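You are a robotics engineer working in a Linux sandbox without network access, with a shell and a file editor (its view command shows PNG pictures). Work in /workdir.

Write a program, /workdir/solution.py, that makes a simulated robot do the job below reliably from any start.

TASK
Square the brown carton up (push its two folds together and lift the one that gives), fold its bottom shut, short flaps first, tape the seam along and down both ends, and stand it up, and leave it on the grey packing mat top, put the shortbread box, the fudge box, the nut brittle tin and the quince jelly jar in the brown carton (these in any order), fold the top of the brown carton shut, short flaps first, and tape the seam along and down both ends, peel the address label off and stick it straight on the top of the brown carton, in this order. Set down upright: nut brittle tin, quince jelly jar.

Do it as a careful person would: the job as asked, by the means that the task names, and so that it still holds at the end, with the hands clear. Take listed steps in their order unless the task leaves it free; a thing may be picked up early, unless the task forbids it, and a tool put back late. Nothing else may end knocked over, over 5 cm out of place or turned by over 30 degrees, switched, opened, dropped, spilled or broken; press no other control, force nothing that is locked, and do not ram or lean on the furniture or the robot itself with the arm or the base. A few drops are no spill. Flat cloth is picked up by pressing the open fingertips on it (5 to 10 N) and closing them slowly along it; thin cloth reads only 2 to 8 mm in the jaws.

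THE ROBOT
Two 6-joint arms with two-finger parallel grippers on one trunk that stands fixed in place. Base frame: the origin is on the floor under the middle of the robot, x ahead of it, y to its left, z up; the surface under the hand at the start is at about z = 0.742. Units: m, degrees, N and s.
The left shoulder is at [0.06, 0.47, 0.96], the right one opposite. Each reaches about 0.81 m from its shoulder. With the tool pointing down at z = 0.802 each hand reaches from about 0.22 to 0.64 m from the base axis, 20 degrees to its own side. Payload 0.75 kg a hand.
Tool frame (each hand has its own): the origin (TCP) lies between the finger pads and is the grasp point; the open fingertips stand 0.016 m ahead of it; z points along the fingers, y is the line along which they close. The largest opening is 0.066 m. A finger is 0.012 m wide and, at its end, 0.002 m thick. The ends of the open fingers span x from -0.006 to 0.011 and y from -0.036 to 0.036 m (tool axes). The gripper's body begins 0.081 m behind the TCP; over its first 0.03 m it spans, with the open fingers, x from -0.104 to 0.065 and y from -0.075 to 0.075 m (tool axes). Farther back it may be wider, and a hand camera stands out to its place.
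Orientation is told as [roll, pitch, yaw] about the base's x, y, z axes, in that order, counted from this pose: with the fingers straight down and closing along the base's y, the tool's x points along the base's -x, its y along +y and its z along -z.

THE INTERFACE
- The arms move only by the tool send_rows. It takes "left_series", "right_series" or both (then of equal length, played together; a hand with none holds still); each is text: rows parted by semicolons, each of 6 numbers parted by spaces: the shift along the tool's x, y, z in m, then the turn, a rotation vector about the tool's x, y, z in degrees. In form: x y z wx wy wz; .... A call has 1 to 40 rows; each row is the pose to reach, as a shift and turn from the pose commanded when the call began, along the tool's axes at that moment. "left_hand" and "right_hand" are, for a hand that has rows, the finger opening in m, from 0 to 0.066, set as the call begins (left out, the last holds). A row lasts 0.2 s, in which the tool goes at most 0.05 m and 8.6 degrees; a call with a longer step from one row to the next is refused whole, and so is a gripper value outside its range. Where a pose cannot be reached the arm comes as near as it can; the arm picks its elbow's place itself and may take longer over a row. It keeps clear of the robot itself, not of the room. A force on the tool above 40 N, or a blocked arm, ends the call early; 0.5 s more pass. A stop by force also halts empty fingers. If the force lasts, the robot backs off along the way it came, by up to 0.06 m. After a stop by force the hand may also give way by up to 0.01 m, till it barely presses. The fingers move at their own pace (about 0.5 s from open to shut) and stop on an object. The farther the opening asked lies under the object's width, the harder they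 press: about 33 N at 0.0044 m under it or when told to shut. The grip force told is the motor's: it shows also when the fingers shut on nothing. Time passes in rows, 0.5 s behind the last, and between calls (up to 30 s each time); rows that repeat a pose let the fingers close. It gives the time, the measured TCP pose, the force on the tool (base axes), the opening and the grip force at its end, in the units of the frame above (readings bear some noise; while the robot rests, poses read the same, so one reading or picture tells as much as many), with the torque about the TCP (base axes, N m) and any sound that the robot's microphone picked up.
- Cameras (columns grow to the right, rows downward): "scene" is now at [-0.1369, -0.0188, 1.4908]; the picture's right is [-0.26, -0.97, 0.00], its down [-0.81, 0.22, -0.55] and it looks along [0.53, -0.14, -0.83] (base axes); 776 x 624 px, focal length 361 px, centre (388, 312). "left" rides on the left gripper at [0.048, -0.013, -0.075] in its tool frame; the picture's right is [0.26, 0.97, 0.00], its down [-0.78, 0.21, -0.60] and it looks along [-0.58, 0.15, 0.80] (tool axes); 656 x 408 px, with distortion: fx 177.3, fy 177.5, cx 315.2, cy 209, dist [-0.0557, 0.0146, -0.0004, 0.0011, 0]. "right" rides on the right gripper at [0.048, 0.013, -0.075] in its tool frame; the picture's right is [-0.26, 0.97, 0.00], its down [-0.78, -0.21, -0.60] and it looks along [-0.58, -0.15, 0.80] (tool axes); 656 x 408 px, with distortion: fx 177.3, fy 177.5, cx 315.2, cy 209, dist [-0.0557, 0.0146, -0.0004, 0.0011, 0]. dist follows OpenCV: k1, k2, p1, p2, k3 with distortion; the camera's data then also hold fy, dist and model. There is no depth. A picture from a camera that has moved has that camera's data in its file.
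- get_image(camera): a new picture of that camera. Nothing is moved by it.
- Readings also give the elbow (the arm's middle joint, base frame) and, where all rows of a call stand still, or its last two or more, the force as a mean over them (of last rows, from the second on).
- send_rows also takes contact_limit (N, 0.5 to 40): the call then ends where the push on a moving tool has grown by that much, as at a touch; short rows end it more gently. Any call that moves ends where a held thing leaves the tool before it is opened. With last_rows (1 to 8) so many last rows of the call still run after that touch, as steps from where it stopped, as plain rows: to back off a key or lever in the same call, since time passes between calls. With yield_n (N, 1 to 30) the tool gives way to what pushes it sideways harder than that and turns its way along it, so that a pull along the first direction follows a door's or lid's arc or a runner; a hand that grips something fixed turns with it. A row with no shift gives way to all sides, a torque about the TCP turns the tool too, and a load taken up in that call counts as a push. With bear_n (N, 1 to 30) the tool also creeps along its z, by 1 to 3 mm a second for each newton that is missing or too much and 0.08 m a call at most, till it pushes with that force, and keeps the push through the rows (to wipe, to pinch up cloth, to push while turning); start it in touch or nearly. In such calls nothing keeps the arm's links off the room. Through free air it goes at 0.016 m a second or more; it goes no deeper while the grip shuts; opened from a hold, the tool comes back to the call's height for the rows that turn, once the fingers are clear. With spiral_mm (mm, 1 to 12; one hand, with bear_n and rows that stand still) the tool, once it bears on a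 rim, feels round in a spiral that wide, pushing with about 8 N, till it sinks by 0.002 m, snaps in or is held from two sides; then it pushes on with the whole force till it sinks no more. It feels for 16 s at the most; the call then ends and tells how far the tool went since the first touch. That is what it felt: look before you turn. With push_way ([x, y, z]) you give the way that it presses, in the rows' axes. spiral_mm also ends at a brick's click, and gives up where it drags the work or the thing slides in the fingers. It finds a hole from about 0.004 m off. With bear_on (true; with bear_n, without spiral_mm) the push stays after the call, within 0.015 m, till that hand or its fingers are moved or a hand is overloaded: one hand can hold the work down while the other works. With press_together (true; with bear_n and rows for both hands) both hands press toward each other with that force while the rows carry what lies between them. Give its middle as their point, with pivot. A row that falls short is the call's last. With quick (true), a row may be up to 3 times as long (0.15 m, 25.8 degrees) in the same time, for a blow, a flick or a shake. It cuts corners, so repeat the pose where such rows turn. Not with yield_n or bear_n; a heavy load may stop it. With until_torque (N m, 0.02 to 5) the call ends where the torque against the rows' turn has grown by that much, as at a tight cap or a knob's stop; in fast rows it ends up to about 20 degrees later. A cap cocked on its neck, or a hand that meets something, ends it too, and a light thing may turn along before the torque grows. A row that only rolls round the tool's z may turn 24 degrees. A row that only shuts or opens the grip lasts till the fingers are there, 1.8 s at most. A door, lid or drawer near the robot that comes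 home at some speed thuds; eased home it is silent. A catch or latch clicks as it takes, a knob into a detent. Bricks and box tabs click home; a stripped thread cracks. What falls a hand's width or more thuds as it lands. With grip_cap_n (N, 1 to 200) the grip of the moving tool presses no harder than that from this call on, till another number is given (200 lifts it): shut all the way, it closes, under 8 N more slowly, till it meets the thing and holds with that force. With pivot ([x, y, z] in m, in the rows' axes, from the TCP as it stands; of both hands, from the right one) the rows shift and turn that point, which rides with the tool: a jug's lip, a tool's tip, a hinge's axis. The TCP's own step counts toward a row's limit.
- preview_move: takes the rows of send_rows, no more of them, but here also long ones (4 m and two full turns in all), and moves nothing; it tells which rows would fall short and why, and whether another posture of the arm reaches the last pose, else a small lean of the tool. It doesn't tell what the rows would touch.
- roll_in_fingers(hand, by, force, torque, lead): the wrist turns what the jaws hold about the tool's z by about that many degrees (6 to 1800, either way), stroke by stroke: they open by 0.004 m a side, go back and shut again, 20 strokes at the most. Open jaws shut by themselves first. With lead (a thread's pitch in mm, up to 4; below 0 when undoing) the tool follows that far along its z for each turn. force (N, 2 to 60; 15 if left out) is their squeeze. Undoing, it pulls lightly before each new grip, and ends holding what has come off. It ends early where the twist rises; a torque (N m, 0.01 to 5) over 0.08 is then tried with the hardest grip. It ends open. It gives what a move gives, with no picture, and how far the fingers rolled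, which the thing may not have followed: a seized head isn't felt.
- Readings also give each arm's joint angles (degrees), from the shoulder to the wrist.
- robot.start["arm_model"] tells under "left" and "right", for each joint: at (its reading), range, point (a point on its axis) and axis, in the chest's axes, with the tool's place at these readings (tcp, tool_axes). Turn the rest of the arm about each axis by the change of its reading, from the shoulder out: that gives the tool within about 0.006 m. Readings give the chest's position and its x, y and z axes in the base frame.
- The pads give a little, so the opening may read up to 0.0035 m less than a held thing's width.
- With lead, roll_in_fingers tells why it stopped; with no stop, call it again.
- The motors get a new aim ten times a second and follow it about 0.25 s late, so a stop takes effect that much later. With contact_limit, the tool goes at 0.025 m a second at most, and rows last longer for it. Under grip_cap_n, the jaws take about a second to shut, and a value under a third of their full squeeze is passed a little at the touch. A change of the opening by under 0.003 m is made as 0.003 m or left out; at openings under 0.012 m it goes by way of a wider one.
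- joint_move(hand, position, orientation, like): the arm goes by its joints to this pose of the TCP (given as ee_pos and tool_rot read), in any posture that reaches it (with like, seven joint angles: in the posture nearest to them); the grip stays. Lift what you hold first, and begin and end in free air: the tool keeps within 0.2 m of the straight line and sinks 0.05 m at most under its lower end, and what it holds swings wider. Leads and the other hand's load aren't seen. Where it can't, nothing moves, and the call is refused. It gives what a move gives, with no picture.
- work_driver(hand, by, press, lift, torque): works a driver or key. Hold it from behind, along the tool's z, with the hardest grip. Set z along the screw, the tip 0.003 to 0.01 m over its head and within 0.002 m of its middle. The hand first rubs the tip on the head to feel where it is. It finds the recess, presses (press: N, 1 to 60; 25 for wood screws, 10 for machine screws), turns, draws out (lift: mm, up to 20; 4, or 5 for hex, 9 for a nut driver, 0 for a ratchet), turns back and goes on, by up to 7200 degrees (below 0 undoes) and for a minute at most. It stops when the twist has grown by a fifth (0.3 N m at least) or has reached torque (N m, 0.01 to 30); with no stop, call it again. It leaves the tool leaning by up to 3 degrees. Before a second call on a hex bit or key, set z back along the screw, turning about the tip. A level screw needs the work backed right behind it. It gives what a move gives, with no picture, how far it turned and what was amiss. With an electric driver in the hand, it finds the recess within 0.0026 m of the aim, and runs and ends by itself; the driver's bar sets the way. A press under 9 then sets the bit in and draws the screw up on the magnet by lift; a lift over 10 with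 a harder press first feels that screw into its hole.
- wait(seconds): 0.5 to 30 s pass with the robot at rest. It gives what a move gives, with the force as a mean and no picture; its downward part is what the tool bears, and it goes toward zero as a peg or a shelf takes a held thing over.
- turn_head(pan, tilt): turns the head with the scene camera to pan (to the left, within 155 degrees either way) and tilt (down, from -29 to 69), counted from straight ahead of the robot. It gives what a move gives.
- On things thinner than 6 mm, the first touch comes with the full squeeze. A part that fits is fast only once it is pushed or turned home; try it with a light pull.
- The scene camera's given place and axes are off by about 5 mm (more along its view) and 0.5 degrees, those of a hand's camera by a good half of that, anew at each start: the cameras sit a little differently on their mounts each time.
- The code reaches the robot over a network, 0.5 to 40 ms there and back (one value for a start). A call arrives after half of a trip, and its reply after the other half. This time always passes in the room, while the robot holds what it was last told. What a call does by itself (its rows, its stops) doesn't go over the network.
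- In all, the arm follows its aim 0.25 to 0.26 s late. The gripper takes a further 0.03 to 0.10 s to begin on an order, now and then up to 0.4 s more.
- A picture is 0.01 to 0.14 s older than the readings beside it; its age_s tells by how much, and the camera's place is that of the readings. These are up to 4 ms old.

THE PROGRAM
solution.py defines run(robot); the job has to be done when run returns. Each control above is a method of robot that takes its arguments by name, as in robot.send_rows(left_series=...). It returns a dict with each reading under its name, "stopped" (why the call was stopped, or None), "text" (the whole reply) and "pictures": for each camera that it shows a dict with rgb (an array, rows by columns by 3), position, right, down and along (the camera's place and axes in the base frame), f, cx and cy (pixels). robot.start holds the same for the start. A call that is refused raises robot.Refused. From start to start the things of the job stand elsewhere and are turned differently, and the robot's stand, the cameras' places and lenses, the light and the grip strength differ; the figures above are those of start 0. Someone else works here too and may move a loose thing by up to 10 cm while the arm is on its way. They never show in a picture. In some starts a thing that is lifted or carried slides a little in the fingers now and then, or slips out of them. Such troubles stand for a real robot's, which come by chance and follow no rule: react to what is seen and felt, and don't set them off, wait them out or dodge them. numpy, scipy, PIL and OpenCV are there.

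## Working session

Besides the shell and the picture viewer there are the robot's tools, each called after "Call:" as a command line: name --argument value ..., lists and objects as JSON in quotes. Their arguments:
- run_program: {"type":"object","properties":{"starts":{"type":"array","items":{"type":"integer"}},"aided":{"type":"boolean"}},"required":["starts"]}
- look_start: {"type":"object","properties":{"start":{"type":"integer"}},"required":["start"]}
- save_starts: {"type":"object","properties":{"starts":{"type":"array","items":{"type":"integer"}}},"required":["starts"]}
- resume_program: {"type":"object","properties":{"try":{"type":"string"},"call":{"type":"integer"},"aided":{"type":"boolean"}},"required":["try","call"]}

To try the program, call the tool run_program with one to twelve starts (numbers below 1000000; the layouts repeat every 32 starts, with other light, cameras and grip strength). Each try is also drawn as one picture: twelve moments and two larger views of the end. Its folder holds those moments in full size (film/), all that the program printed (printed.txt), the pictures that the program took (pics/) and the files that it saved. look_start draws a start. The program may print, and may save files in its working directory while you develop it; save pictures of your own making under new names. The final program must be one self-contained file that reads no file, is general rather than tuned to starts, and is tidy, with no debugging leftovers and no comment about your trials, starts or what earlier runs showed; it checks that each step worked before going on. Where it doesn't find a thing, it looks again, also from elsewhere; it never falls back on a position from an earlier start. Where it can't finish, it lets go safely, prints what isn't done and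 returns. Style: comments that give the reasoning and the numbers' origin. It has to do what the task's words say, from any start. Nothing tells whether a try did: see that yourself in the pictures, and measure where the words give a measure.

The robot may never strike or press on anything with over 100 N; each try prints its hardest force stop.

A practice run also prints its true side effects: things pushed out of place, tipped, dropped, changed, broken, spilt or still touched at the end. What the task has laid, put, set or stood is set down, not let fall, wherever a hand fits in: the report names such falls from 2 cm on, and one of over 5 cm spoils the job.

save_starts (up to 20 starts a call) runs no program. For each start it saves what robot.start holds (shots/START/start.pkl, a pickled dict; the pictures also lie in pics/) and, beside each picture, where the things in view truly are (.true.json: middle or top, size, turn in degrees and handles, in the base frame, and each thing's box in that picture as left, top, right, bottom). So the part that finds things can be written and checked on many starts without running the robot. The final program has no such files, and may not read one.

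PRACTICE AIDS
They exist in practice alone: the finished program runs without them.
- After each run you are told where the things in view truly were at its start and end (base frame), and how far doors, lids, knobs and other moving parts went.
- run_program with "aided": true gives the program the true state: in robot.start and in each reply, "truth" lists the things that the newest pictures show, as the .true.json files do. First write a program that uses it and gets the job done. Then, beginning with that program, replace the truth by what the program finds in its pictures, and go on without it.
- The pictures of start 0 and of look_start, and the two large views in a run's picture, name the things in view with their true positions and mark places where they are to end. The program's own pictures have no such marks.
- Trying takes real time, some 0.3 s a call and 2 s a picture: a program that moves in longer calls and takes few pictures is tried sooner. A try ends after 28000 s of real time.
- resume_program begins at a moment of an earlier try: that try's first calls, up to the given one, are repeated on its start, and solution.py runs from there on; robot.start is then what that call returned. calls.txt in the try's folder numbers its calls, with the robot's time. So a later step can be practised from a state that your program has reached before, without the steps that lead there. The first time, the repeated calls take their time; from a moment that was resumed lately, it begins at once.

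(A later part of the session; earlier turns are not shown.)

View /workdir/tmp/m.png

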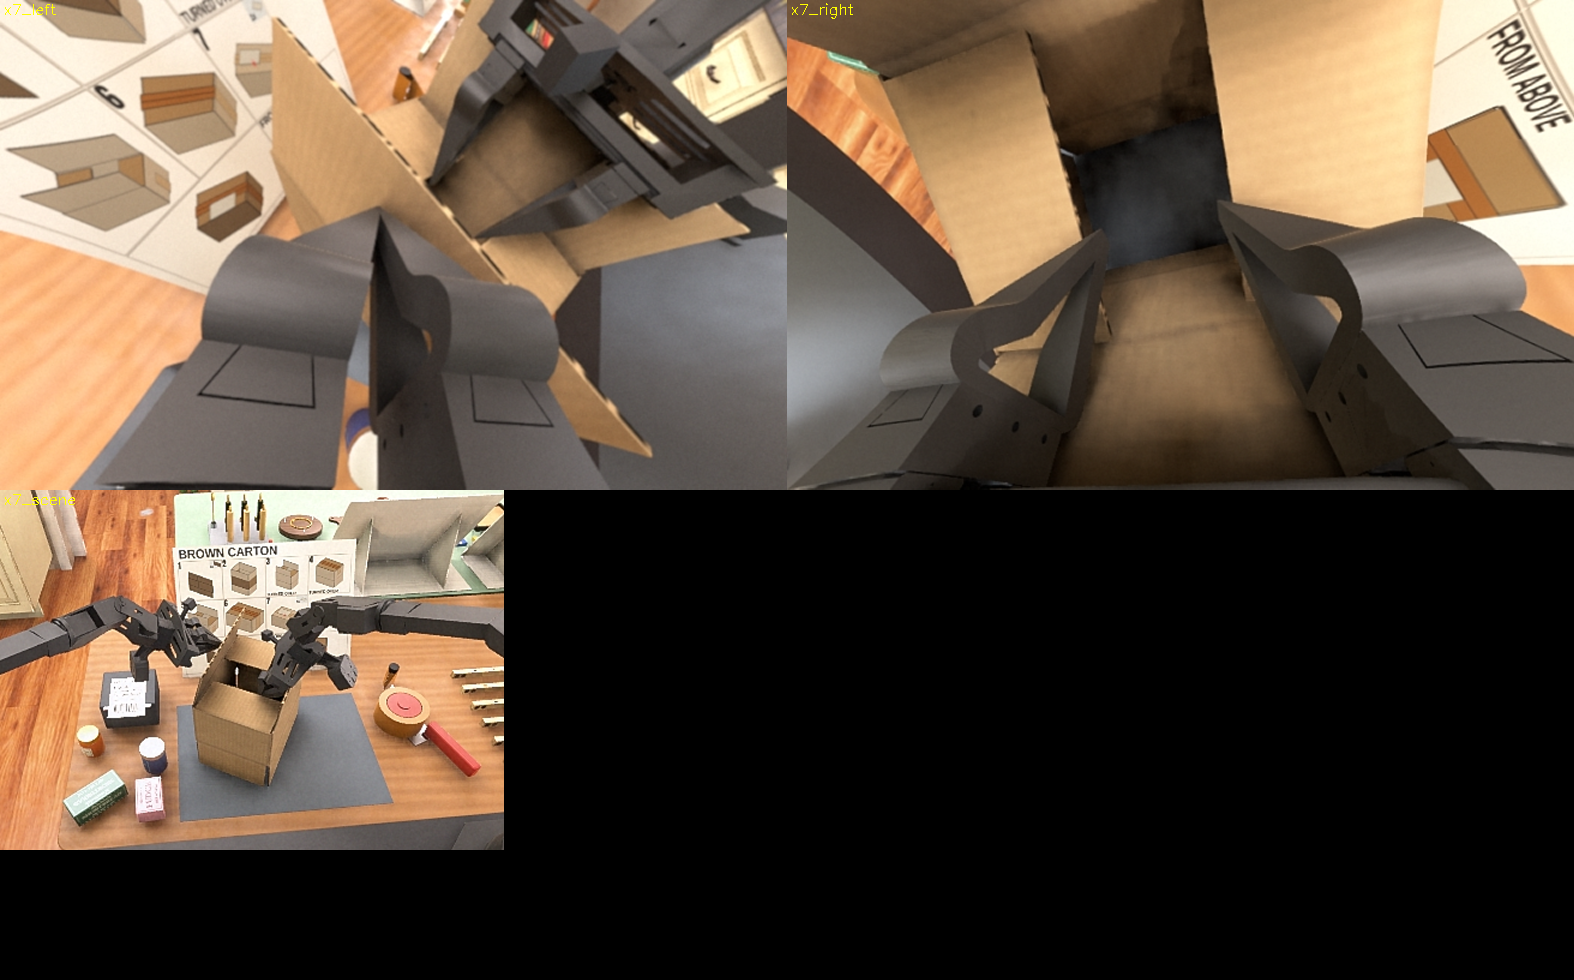

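```bash
cd /workdir; ls; wc -l dev/*.py
```

```text
__pycache__
dev
fk
lg
mk
old
pics
runs
shots
solution.py
start0
tmp
   559 dev/base.py
   112 dev/carton.py
   150 dev/dbg.py
    43 dev/dbgrun.py
    41 dev/fake.py
   122 dev/find.py
   172 dev/main.py
   211 dev/pack.py
   286 dev/see.py
   779 dev/steps.py
   210 dev/thing.py
    13 dev/x1.py
  2698 total
```

```bash
cd /workdir; cat dev/base.py
```

```text
import math
import re
from collections import namedtuple
from copy import copy
from itertools import product

import cv2
import numpy as np
from scipy.optimize import least_squares, minimize
from scipy.spatial.distance import cdist
from scipy.spatial.transform import Rotation


# ---------------------------------------------------------------- geometry

def vec(*v):
    return np.array(v, float)


EX, EY, EZ = np.eye(3)
DOWN = np.diag([-1.0, 1.0, -1.0])  # the tool's axes at roll = pitch = yaw = 0


def unit(v):
    return np.asarray(v, float) / np.linalg.norm(v)


def cos(deg):
    return math.cos(math.radians(deg))


def sin(deg):
    return math.sin(math.radians(deg))


def wrap(deg, period=360.0):
    return (deg + period / 2) % period - period / 2


def rx(deg):
    c, s = cos(deg), sin(deg)
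    return np.array([[1, 0, 0], [0, c, -s], [0, s, c]])


def ry(deg):
    c, s = cos(deg), sin(deg)
    return np.array([[c, 0, s], [0, 1, 0], [-s, 0, c]])


def rz(deg):
    c, s = cos(deg), sin(deg)
    return np.array([[c, -s, 0], [s, c, 0], [0, 0, 1]])


def turn(rotvec):
    return Rotation.from_rotvec(rotvec, degrees=True).as_matrix()


def turn_between(Ra, Rb):
    """Rotation vector (degrees, in Ra's axes) that takes Ra to Rb."""
    return Rotation.from_matrix(Ra.T @ Rb).as_rotvec(degrees=True)


def from_rpy(rpy):
    return rz(rpy[2]) @ ry(rpy[1]) @ rx(rpy[0]) @ DOWN


def to_rpy(R):
    return Rotation.from_matrix(R @ DOWN).as_euler("xyz", degrees=True)


def heading(v):
    return math.degrees(math.atan2(v[1], v[0]))


def aim(azimuth, tilt, roll=0.0):
    """Tool axes with the fingers leaning `tilt` out of the vertical toward `azimuth`.

    At roll 0 the jaws close level and the tall camera bracket (tool -x) is on the upper side.
    """
    return rz(azimuth) @ ry(-tilt) @ DOWN @ rz(roll)


def flat(azimuth):
    return vec(cos(azimuth), sin(azimuth), 0)


def tool(pointing, closing, bracket):
    """Tool axes from the fingers' direction, the jaws' line and the side for the tall bracket."""
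    z = unit(pointing)
    x = unit(np.cross(closing, z))
    x = -x if x @ bracket > 0 else x
    return np.column_stack([x, np.cross(z, x), z])


def fingertip(y=0.0):
    """The end of a finger that stands `y` beside the tool's middle, in tool axes."""
    return vec(0.002, y, 0.016)


def edgewise(azimuth, tilt, side):
    """As aim(), with one finger under the other and the bracket to the left (side 1) or right."""
    return aim(azimuth, tilt, -90 * side)


def lower_tip(R, opening):
    return fingertip(-np.sign(R[2, 1]) * (opening / 2 + 0.002))


def put(point, R, part):
    """TCP pose that puts `part` (a point in tool axes) at `point`."""
    return np.asarray(point, float) - R @ part, R


def relative(frame, pose):
    return frame[1].T @ (pose[0] - frame[0]), frame[1].T @ pose[1]


def placed(frame, pose):
    return frame[0] + frame[1] @ pose[0], frame[1] @ pose[1]


def nudged(pose, by):
    """A pose shifted (m) and turned (degrees) along its own axes by six numbers."""
    return placed(pose, (by[:3], turn(by[3:])))


# ---------------------------------------------------------------- arm model
# Link lengths and joint ranges are those of robot.start["arm_model"].

HANDS = ("left", "right")
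SHOULDER = {"left": vec(0.06, 0.47, 0.96), "right": vec(0.06, -0.47, 0.96)}
SENSE = {"left": vec(-1, 1, 1, -1, 1, -1), "right": np.ones(6)}
UPPER_ARM, FOREARM, WRIST_TO_TCP = math.hypot(0.3, 0.06), 0.3, 0.2
ELBOW_KINK = math.degrees(math.atan2(0.06, 0.3))
JOINT_LOW, JOINT_HIGH = vec(-165, -100, 20, -165, -100, -165), vec(165, 70, 170, 165, 122, 165)


def links(hand, q):
    """Elbow, wrist and TCP positions and the tool's axes at the joint angles q."""
    q = q * SENSE[hand]
    elbow = SHOULDER[hand] + (rz(q[0]) @ ry(q[1] + ELBOW_KINK))[:, 2] * UPPER_ARM
    R = rz(q[0]) @ ry(q[1] + q[2])
    wrist = elbow + R[:, 2] * FOREARM
    R = R @ rz(q[3]) @ ry(q[4]) @ rz(q[5])
    return elbow, wrist, wrist + R[:, 2] * WRIST_TO_TCP, R


def solve_joints(hand, p, R, near=None):
    """Joint angles for a TCP pose, in the posture nearest to `near`; out of reach, the arm is stretched toward it."""
    d = p - R[:, 2] * WRIST_TO_TCP - SHOULDER[hand]
    c = min(1.0, (d @ d - UPPER_ARM ** 2 - FOREARM ** 2) / (2 * UPPER_ARM * FOREARM))
    bend = math.acos(c)
    lean = math.atan2(math.hypot(d[0], d[1]), d[2])
    lean -= math.atan2(FOREARM * math.sin(bend), UPPER_ARM + FOREARM * c)
    arm = [heading(d), math.degrees(lean) - ELBOW_KINK, math.degrees(bend) + ELBOW_KINK]
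    W = (rz(arm[0]) @ ry(arm[1] + arm[2])).T @ R
    pitch = math.degrees(math.acos(min(1.0, max(-1.0, W[2, 2]))))
    both = [vec(*arm, heading(s * W[:, 2]), s * pitch, heading([-s * W[2, 0], s * W[2, 1]])) * SENSE[hand]
            for s in (1, -1)]
    if near is None:
        return both[0]
    return min((near + wrap(q - near) for q in both), key=lambda q: np.abs(q - near).sum())


def joint_margin(q):
    return min((q - JOINT_LOW).min(), (JOINT_HIGH - q).min())


def overreach(hand, p, R):
    """How far (m) a pose lies beyond the stretched arm."""
    return np.linalg.norm(p - R[:, 2] * WRIST_TO_TCP - SHOULDER[hand]) - UPPER_ARM - FOREARM


def joint_lag(hand, q, way):
    """How far (degrees) each joint rests from its command after it has moved `way` (-1 to 1).

    A soft joint sags with the weight that it bears and trails by its friction, which grows
    with that weight too. The factors are a least-squares fit to free moves of these arms.
    """
    elbow, wrist, _, R = links(hand, q)
    a = q * SENSE[hand]
    lift_axis = rz(a[0])[:, 1]
    pitch_axis = (rz(a[0]) @ ry(a[1] + a[2]) @ rz(a[3]))[:, 1]
    gripper = wrist + R[:, 2] * 0.1
    shoulder = np.cross(EZ, gripper + 0.6 * wrist + 1.2 * elbow - 2.8 * SHOULDER[hand]) @ lift_axis
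    moment = np.cross(EZ, gripper - wrist)
    roll, pitch = moment @ unit(wrist - elbow) * SENSE[hand][3], moment @ pitch_axis
    sag = vec(0, 0.16 + 0.9 * shoulder, 0.53, 5.5 * roll, 2.9 * pitch - 0.07, 0.05)
    friction = vec(0.1, 0.22 + 0.62 * abs(shoulder), 0.5, 0.12 + 2.2 * abs(roll), 0.24, 0.16)
    return sag - friction * way


STIFFNESS = vec(86, 530, 454, 21, 74, 21)  # N m a radian, from how far the joints give under a push


def joint_give(hand, q, force, point):
    """How far (degrees) the joints' command must lead for `point` to push with `force`."""
    elbow, wrist, _, R = links(hand, q)
    a = q * SENSE[hand]
    forearm = rz(a[0]) @ ry(a[1] + a[2])
    axes = np.array([EZ, forearm[:, 1], forearm[:, 1], forearm[:, 2], (forearm @ rz(a[3]))[:, 1], R[:, 2]])
    levers = point - np.array([SHOULDER[hand], SHOULDER[hand], elbow, wrist, wrist, wrist])
    return np.degrees((np.cross(levers, force) * axes).sum(axis=1) / STIFFNESS) * SENSE[hand]


# ---------------------------------------------------------------- choosing routes

TABLE, MAT = 0.740, 0.741
PLATE_EDGE, PLATE_TOP = 0.18, 0.83  # the robot's own base plate
# Outline of the gripper in tool axes: its rail, the hand camera, the tall bracket, the fingers' roots.
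GRIPPER = np.array(
    [(x, y, z) for z in (-0.081, -0.111) for x in (-0.018, 0.018) for y in np.linspace(-0.075, 0.075, 7)]
    + [(x, y, z) for y in (-0.025, 0.025) for x, z in
       ((0.065, -0.075), (0.065, -0.1), (0.04, -0.075), (-0.045, -0.115), (-0.075, -0.112), (-0.104, -0.102), (-0.112, -0.13))])


def outline(p, R):
    return p + GRIPPER @ R.T


def outside(*beyond):
    """Distance from a solid, given how far a point lies beyond each of its sides."""
    beyond = np.array(beyond)
    return np.linalg.norm(np.maximum(beyond, 0), axis=0) + np.minimum(beyond.max(axis=0), 0)


# An obstacle is a function that gives the distance of points from it.
def table(points):
    return np.minimum(points[:, 2] - TABLE, outside(points[:, 0] - PLATE_EDGE, points[:, 2] - PLATE_TOP))


def other_hand(*poses):
    cloud = np.vstack([outline(*pose) for pose in poses])
    return lambda points: cdist(points, cloud).min(axis=1) - 0.025


def clearance(poses, obstacles):
    """Room (m) around the gripper and around the wrist's motors, a ball of 0.06."""
    points = np.vstack([outline(*pose) for pose in poses])
    wrists = np.array([p - R[:, 2] * WRIST_TO_TCP for p, R in poses])
    return min(min(solid(points).min(), solid(wrists).min() - 0.06) for solid in (table, *obstacles))


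def finger_room(poses, opening, obstacles):
    """Room (m) around the fingers, wedges that widen by 17 degrees outward and by 13 and 24 to their sides."""
    wedges = np.array([(x, side * (opening / 2 + 0.003 + 0.3 * back), 0.016 - back) for back in np.arange(0, 0.08, 0.015)
                       for x in (-0.006 - 0.23 * back, 0.002, 0.011 + 0.44 * back) for side in (1, -1)])
    points = np.vstack([p + wedges @ R.T for p, R in poses])
    return min((solid(points).min() for solid in obstacles), default=1)


def rate_route(hand, poses, obstacles=(), least=-180.0, untouched=()):
    """How much room a route leaves (degrees in the joints, mm around the gripper), and its first posture.

    The fingers may go near the obstacles, since they work on them, but not near what is to stay `untouched`.
    """
    best = (least, None)
    poses = [pose[:2] for pose in poses]
    if any(overreach(hand, *pose) > 0 for pose in poses):
        return best
    poses = poses[:1] + [pose for a, b in zip(poses, poses[1:]) for pose in between(a, b, steps_between(a, b, 0.05, 12))]
    room = 1000 * min(clearance(poses, obstacles), finger_room(poses, 0.06, untouched))
    q = solve_joints(hand, *poses[0])
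    for first in (q, wrap(q * vec(1, 1, 1, 1, -1, 1) + vec(0, 0, 0, 180, 0, 180))):
        margin, last = room, first
        for pose in poses:
            q = solve_joints(hand, *pose, last)
            # Near its straight posture the wrist would have to whirl round: no more than 35 degrees a step.
            margin = min(margin, joint_margin(q), 35 - np.abs(q - last).max(), abs(q[4]) - 4 if q[4] * last[4] > 0 else -2.5)
            if margin <= best[0]:
                break
            last = q
        else:
            best = (margin, first)
    return best


Plan = namedtuple("Plan", "route posture option room")


def choose(hand, route, options, obstacles=(), enough=10, least=-3, untouched=()):
    """The plan for the first option whose route leaves enough room, else for the roomiest."""
    best = (-180.0, None, None)
    for option in options:
        margin, q = rate_route(hand, route(*option), obstacles, best[0], untouched)
        if margin > best[0]:
            best = (margin, option, q)
        if margin >= enough:
            break
    note("choose", hand, route.__name__, best, route, obstacles)
    if best[0] < least:
        raise NoWay("the %s hand has no way to %s" % (hand, route.__name__.replace("_", " ")))
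    return Plan(route(*best[1]), best[2], best[1], best[0])


# ---------------------------------------------------------------- moving

NO_PUSH = np.zeros((2, 3))


def pushing(pose, force, part=fingertip()):
    """A pose at which `part` of the tool pushes with `force` (N, base axes)."""
    return pose[0], pose[1], np.array([pose[1].T @ force, part])


class Stuck(Exception):
    """A step did not work."""


class NoWay(Stuck):
    """There is no route for a step, so nothing has moved."""


class Arm:
    """What is wanted of one arm (goal) and what the robot was last told (command)."""

    def __init__(self, hand):
        self.hand = hand
        self.goal = self.command = self.q = None
        self.push = NO_PUSH
        self.way = np.zeros(6)    # the way in which each joint last moved
        self.trim = np.zeros(3)   # what the lag model misses at this place
        self.error = np.zeros(9)  # true minus read: six joint angles and the shoulder's place

    def truly(self, pose, q):
        """The true pose of something on the hand, from its read pose and the read joints."""
        p, R = placed(links(self.hand, q + self.error[:6])[2:], relative(links(self.hand, q)[2:], pose))
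        return p + self.error[6:], R

    def joints_for(self, p, R, near):
        return solve_joints(self.hand, p - self.error[6:], R, near) - self.error[:6]

    def row(self, p, R, push=NO_PUSH):
        """Take the next goal; return the command that brings the soft arm there.

        With `push` (a force and a point, in tool axes) it also leans on what it touches there.
        """
        q = self.joints_for(p + self.trim, R, self.q)
        if joint_margin(q) < -12 or overreach(self.hand, p, R) > 0.02:
            raise Stuck("the %s hand cannot reach %s %s" % (self.hand, np.round(p, 3), q.round()))
        q = q.clip(np.minimum(JOINT_LOW, self.q), np.maximum(JOINT_HIGH, self.q))
        self.goal, self.push = (p, R), push
        self.way = np.clip(self.way + (q - self.q) / 0.15, -1, 1)
        self.q = q
        lead = joint_give(self.hand, q, R @ push[0], p + R @ push[1])
        return links(self.hand, q + lead - joint_lag(self.hand, q, self.way))[2:]


class Body:
    """Both arms, and what is known of the table. Poses are (position, axes); None keeps what is there."""

    def __init__(self, robot):
        self.robot = robot
        self.now = robot.start
        self.arm = {hand: Arm(hand) for hand in HANDS}
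        self.holding = False  # whether a thing that leaves the fingers matters just now
        self.mount = {camera: np.zeros(6) for camera in ("scene", *HANDS)}  # each camera's error of place and aim
        self.mat = None  # the mat's x, y and turn
        self.carton = None
        self.expected = None  # the carton as the step in hand will leave it
        self.things = {}  # what else stands on the table, by name
        self.packed = {}  # the goods in the carton, and the slot of each
        self.gun_home = None
        self.take_over(HANDS)

    def around(self, *but):
        """All obstacles except the carton and the things named. The instruction card stands 0.33 beyond the mat's middle."""
        def card(points):
            return outside(self.mat[0] + 0.31 - points[:, 0], points[:, 2] - 1.0)
        return [card] + [thing for name, thing in self.things.items() if name not in but]

    def choose(self, hand, route, options, also=(), **limits):
        return choose(hand, route, options, [*self.around(), *also], untouched=self.around(), **limits)

    def take_over(self, hands):
        """After a stop the robot holds the measured pose: go on from there."""
        for hand in hands:
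            arm = self.arm[hand]
            arm.q, arm.way, arm.trim = self.joints(hand), np.zeros(6), np.zeros(3)
            arm.command = arm.row(*self.pose(hand))

    def pose(self, hand):
        read = vec(*self.now[hand + "_ee_pos"]), from_rpy(self.now[hand + "_tool_rot"])
        return self.arm[hand].truly(read, self.joints(hand))

    def goal(self, hand):
        return self.arm[hand].goal

    def joints(self, hand):
        return np.delete(self.now[hand + "_joint angles"], 2)

    def where(self, hand, part):
        p, R = self.pose(hand)
        return p + R @ part

    def lag(self, hand):
        """Measured minus wanted position: what the hand touches pushes it this way."""
        return self.pose(hand)[0] - self.goal(hand)[0]

    def opening(self, hand):
        return self.now[hand + "_opening"]

    def send(self, goals, jaws, options, stumbles=3):
        """Play equally long lists of goals; False if a touch that was asked for ended them."""
        rows, source = {hand: [] for hand in goals}, []
        last = {hand: self.arm[hand].command for hand in goals}
        for index, poses in enumerate(zip(*goals.values())):
            new = {hand: self.arm[hand].row(*pose) for hand, pose in zip(goals, poses)}
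            parts = max(steps_between(last[hand], new[hand], 0.048, 8.3) for hand in goals)
            for hand in goals:
                rows[hand] += between(last[hand], new[hand], parts)
            source += [index] * parts
            last = new
        for first in range(0, len(source), 40):
            call = {hand + "_hand": float(width) for hand, width in jaws.items()}
            for hand in goals:
                p0, R0 = self.arm[hand].command
                chunk = rows[hand][first:first + 40]
                call[hand + "_series"] = ";".join(
                    " ".join("%.6f" % v for v in (*(R0.T @ (p - p0)), *turn_between(R0, R))) for p, R in chunk)
                self.arm[hand].command = chunk[-1]
            self.now = self.robot.send_rows(**call, **options)
            # A row that falls a little short, or a thing that only brushed both fingers, is no reason to give up.
            stumble = re.search(r"out of reach.*?row (\d+)", self.now["text"])
            if not self.holding and "left the tool" in (self.now["stopped"] or ""):
                stumble = re.search(r"row (\d+)", self.now["stopped"])
            if stumble or self.now["stopped"]:
                self.take_over(goals)
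                if not stumble:
                    if "contact_limit" in options and "left the tool" not in self.now["stopped"]:
                        return False
                    raise Stuck(self.now["stopped"])
                if not stumbles:
                    raise Stuck("a move keeps falling short")
                reached = source[min(first + int(stumble[1]), len(source) - 1)]
                return self.send({hand: goals[hand][reached:] for hand in goals}, jaws, options, stumbles - 1)
        return True

    def move_both(self, waypoints, jaws=None, step=0.035, swing=6.5, **options):
        """Straight lines through waypoints ({hand: pose}), the hands in step with each other."""
        jaws = jaws or {}
        at = {hand: self.goal(hand) for hand in HANDS if hand in jaws or any(hand in w for w in waypoints)}
        goals = {hand: [] for hand in at}
        for waypoint in waypoints:
            to = {}
            for hand, (p0, R0) in at.items():
                p, R = waypoint.get(hand, (None, None))[:2]
                to[hand] = (p0 if p is None else np.asarray(p, float), R0 if R is None else R)
            pushes = {hand: (waypoint[hand][2:] or (NO_PUSH,))[0] if hand in waypoint else self.arm[hand].push for hand in at}
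            parts = max(max(steps_between(at[hand], to[hand], step, swing),
                            math.ceil(np.linalg.norm(pushes[hand][0] - self.arm[hand].push[0]) / 2)) for hand in at)
            for hand in at:
                ramp = np.linspace(self.arm[hand].push, pushes[hand], parts + 1)[1:]
                goals[hand] += [(*pose, push) for pose, push in zip(between(at[hand], to[hand], parts), ramp)]
                self.arm[hand].push = pushes[hand]
            at = to
        return self.send(goals, jaws, options)

    def move(self, hand, *poses, jaws=None, **options):
        return self.move_both([{hand: pose} for pose in poses], None if jaws is None else {hand: jaws}, **options)

    def shift(self, hand, by, **options):
        return self.move(hand, (self.goal(hand)[0] + by, None), **options)

    def grip(self, hand, width, **options):
        return self.move(hand, (None, None), (None, None), jaws=width, **options)

    def settle(self, *hands, within=0.0015):
        """In free air: trim away the last millimetres between reading and goal."""
        for _ in range(3):
            off = [hand for hand in hands if np.linalg.norm(self.lag(hand)) > within]
            if not off:
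                return
            for hand in off:
                self.arm[hand].trim = np.clip(self.arm[hand].trim - 0.8 * self.lag(hand), -0.015, 0.015)
            self.move_both([{hand: (None, None) for hand in off}])

    def jump(self, hand, p, R, like=None):
        """Go by the joints. This also makes the robot's command exactly known again."""
        arm = self.arm[hand]
        q = arm.joints_for(p, R, arm.q if like is None else like)
        if joint_margin(q) < -12 or overreach(hand, p, R) > 0.02:
            raise Stuck("the %s hand cannot reach %s %s" % (hand, np.round(p, 3), q.round()))
        solids = [*self.around(), self.carton] if self.carton else []

        def room(*postures):
            poses = [links(hand, at)[2:] for a, b in zip(postures, postures[1:]) for at in np.linspace(a, b, 10)]
            return min(clearance(poses, solids), *[solid(np.array([pose[0] for pose in poses])).min() - 0.03 for solid in (table, *solids)])

        # Where the direct way sweeps close to something, or is refused, go by way of a posture with the wrist raised.
        ways = [[q]] + [[(arm.q + q) / 2 - vec(0, back, back / 3, 0, 0, 0), q] for back in (10, 25, 40)]
        enough = min(0.03, room(arm.q, arm.q) - 0.005, room(q, q) - 0.005)
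        for way in sorted(ways, key=lambda way: -min(enough, room(arm.q, *way))):
            note('jump', hand, len(way), enough, room(arm.q, *way))
            if all(self.by_joints(hand, posture) for posture in way):
                return
        raise Stuck("the %s arm finds no way to %s" % (hand, np.round(p, 3)))

    def begin(self, hand, plan):
        self.jump(hand, *plan.route[0][:2], like=plan.posture)

    def by_joints(self, hand, q):
        p, R = links(hand, q)[2:]
        try:
            self.now = self.robot.joint_move(hand=hand, position=p.tolist(), orientation=to_rpy(R).tolist(),
                                             like=np.insert(q, 2, 0.0).tolist())
        except self.robot.Refused as e:
            note("refused", hand, self.arm[hand].q.round(), q.round(), str(e)[:300])
            return False
        arm = self.arm[hand]
        arm.goal, arm.command = arm.truly((p, R), q), (p, R)
        arm.q, arm.way, arm.trim, arm.push = q, np.zeros(6), np.zeros(3), NO_PUSH
        if self.now["stopped"]:
            self.take_over([hand])
            if self.holding or "left the tool" not in self.now["stopped"]:
                raise Stuck(self.now["stopped"])
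        return not self.now["stopped"]

    def force(self, hand):
        return vec(*self.now[hand + "_wrist_force"])

    def press(self, hand, way, most, give=0.009):
        """Creep along `way` until the hand stays `give` behind or bears 18 N; False if nothing is met.

        Friction alone leaves a hand up to 5 mm behind and shows as up to 12 N, so less proves nothing.
        """
        for _ in range(math.ceil(most / 0.004)):
            self.shift(hand, 0.004 * way)
            if -self.lag(hand) @ way > give or -self.force(hand) @ way > 18:
                return True
        return False

    def glide(self, hand, by, step=0.005):
        """Move level in short steps, trimming the height after each: good to about a millimetre."""
        parts = math.ceil(np.linalg.norm(by) / step)
        for part in range(parts):
            self.shift(hand, by / parts)
            note('glide', np.round(self.lag(hand) * 1000, 1))
            if part:
                self.arm[hand].trim = self.arm[hand].trim - 0.6 * self.lag(hand)[2] * EZ

    def wait(self, seconds):
        self.now = self.robot.wait(seconds=seconds)

    def picture(self, camera):
        return self.robot.get_image(camera=camera)["pictures"][camera]


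def steps_between(a, b, step, swing):
    return max(1, math.ceil(max(np.linalg.norm(b[0] - a[0]) / step,
                                np.linalg.norm(turn_between(a[1], b[1])) / swing)))


def between(a, b, parts):
    w = turn_between(a[1], b[1])
    return [(a[0] + (b[0] - a[0]) * t, a[1] @ turn(w * t)) for t in np.arange(1, parts + 1) / parts]
```

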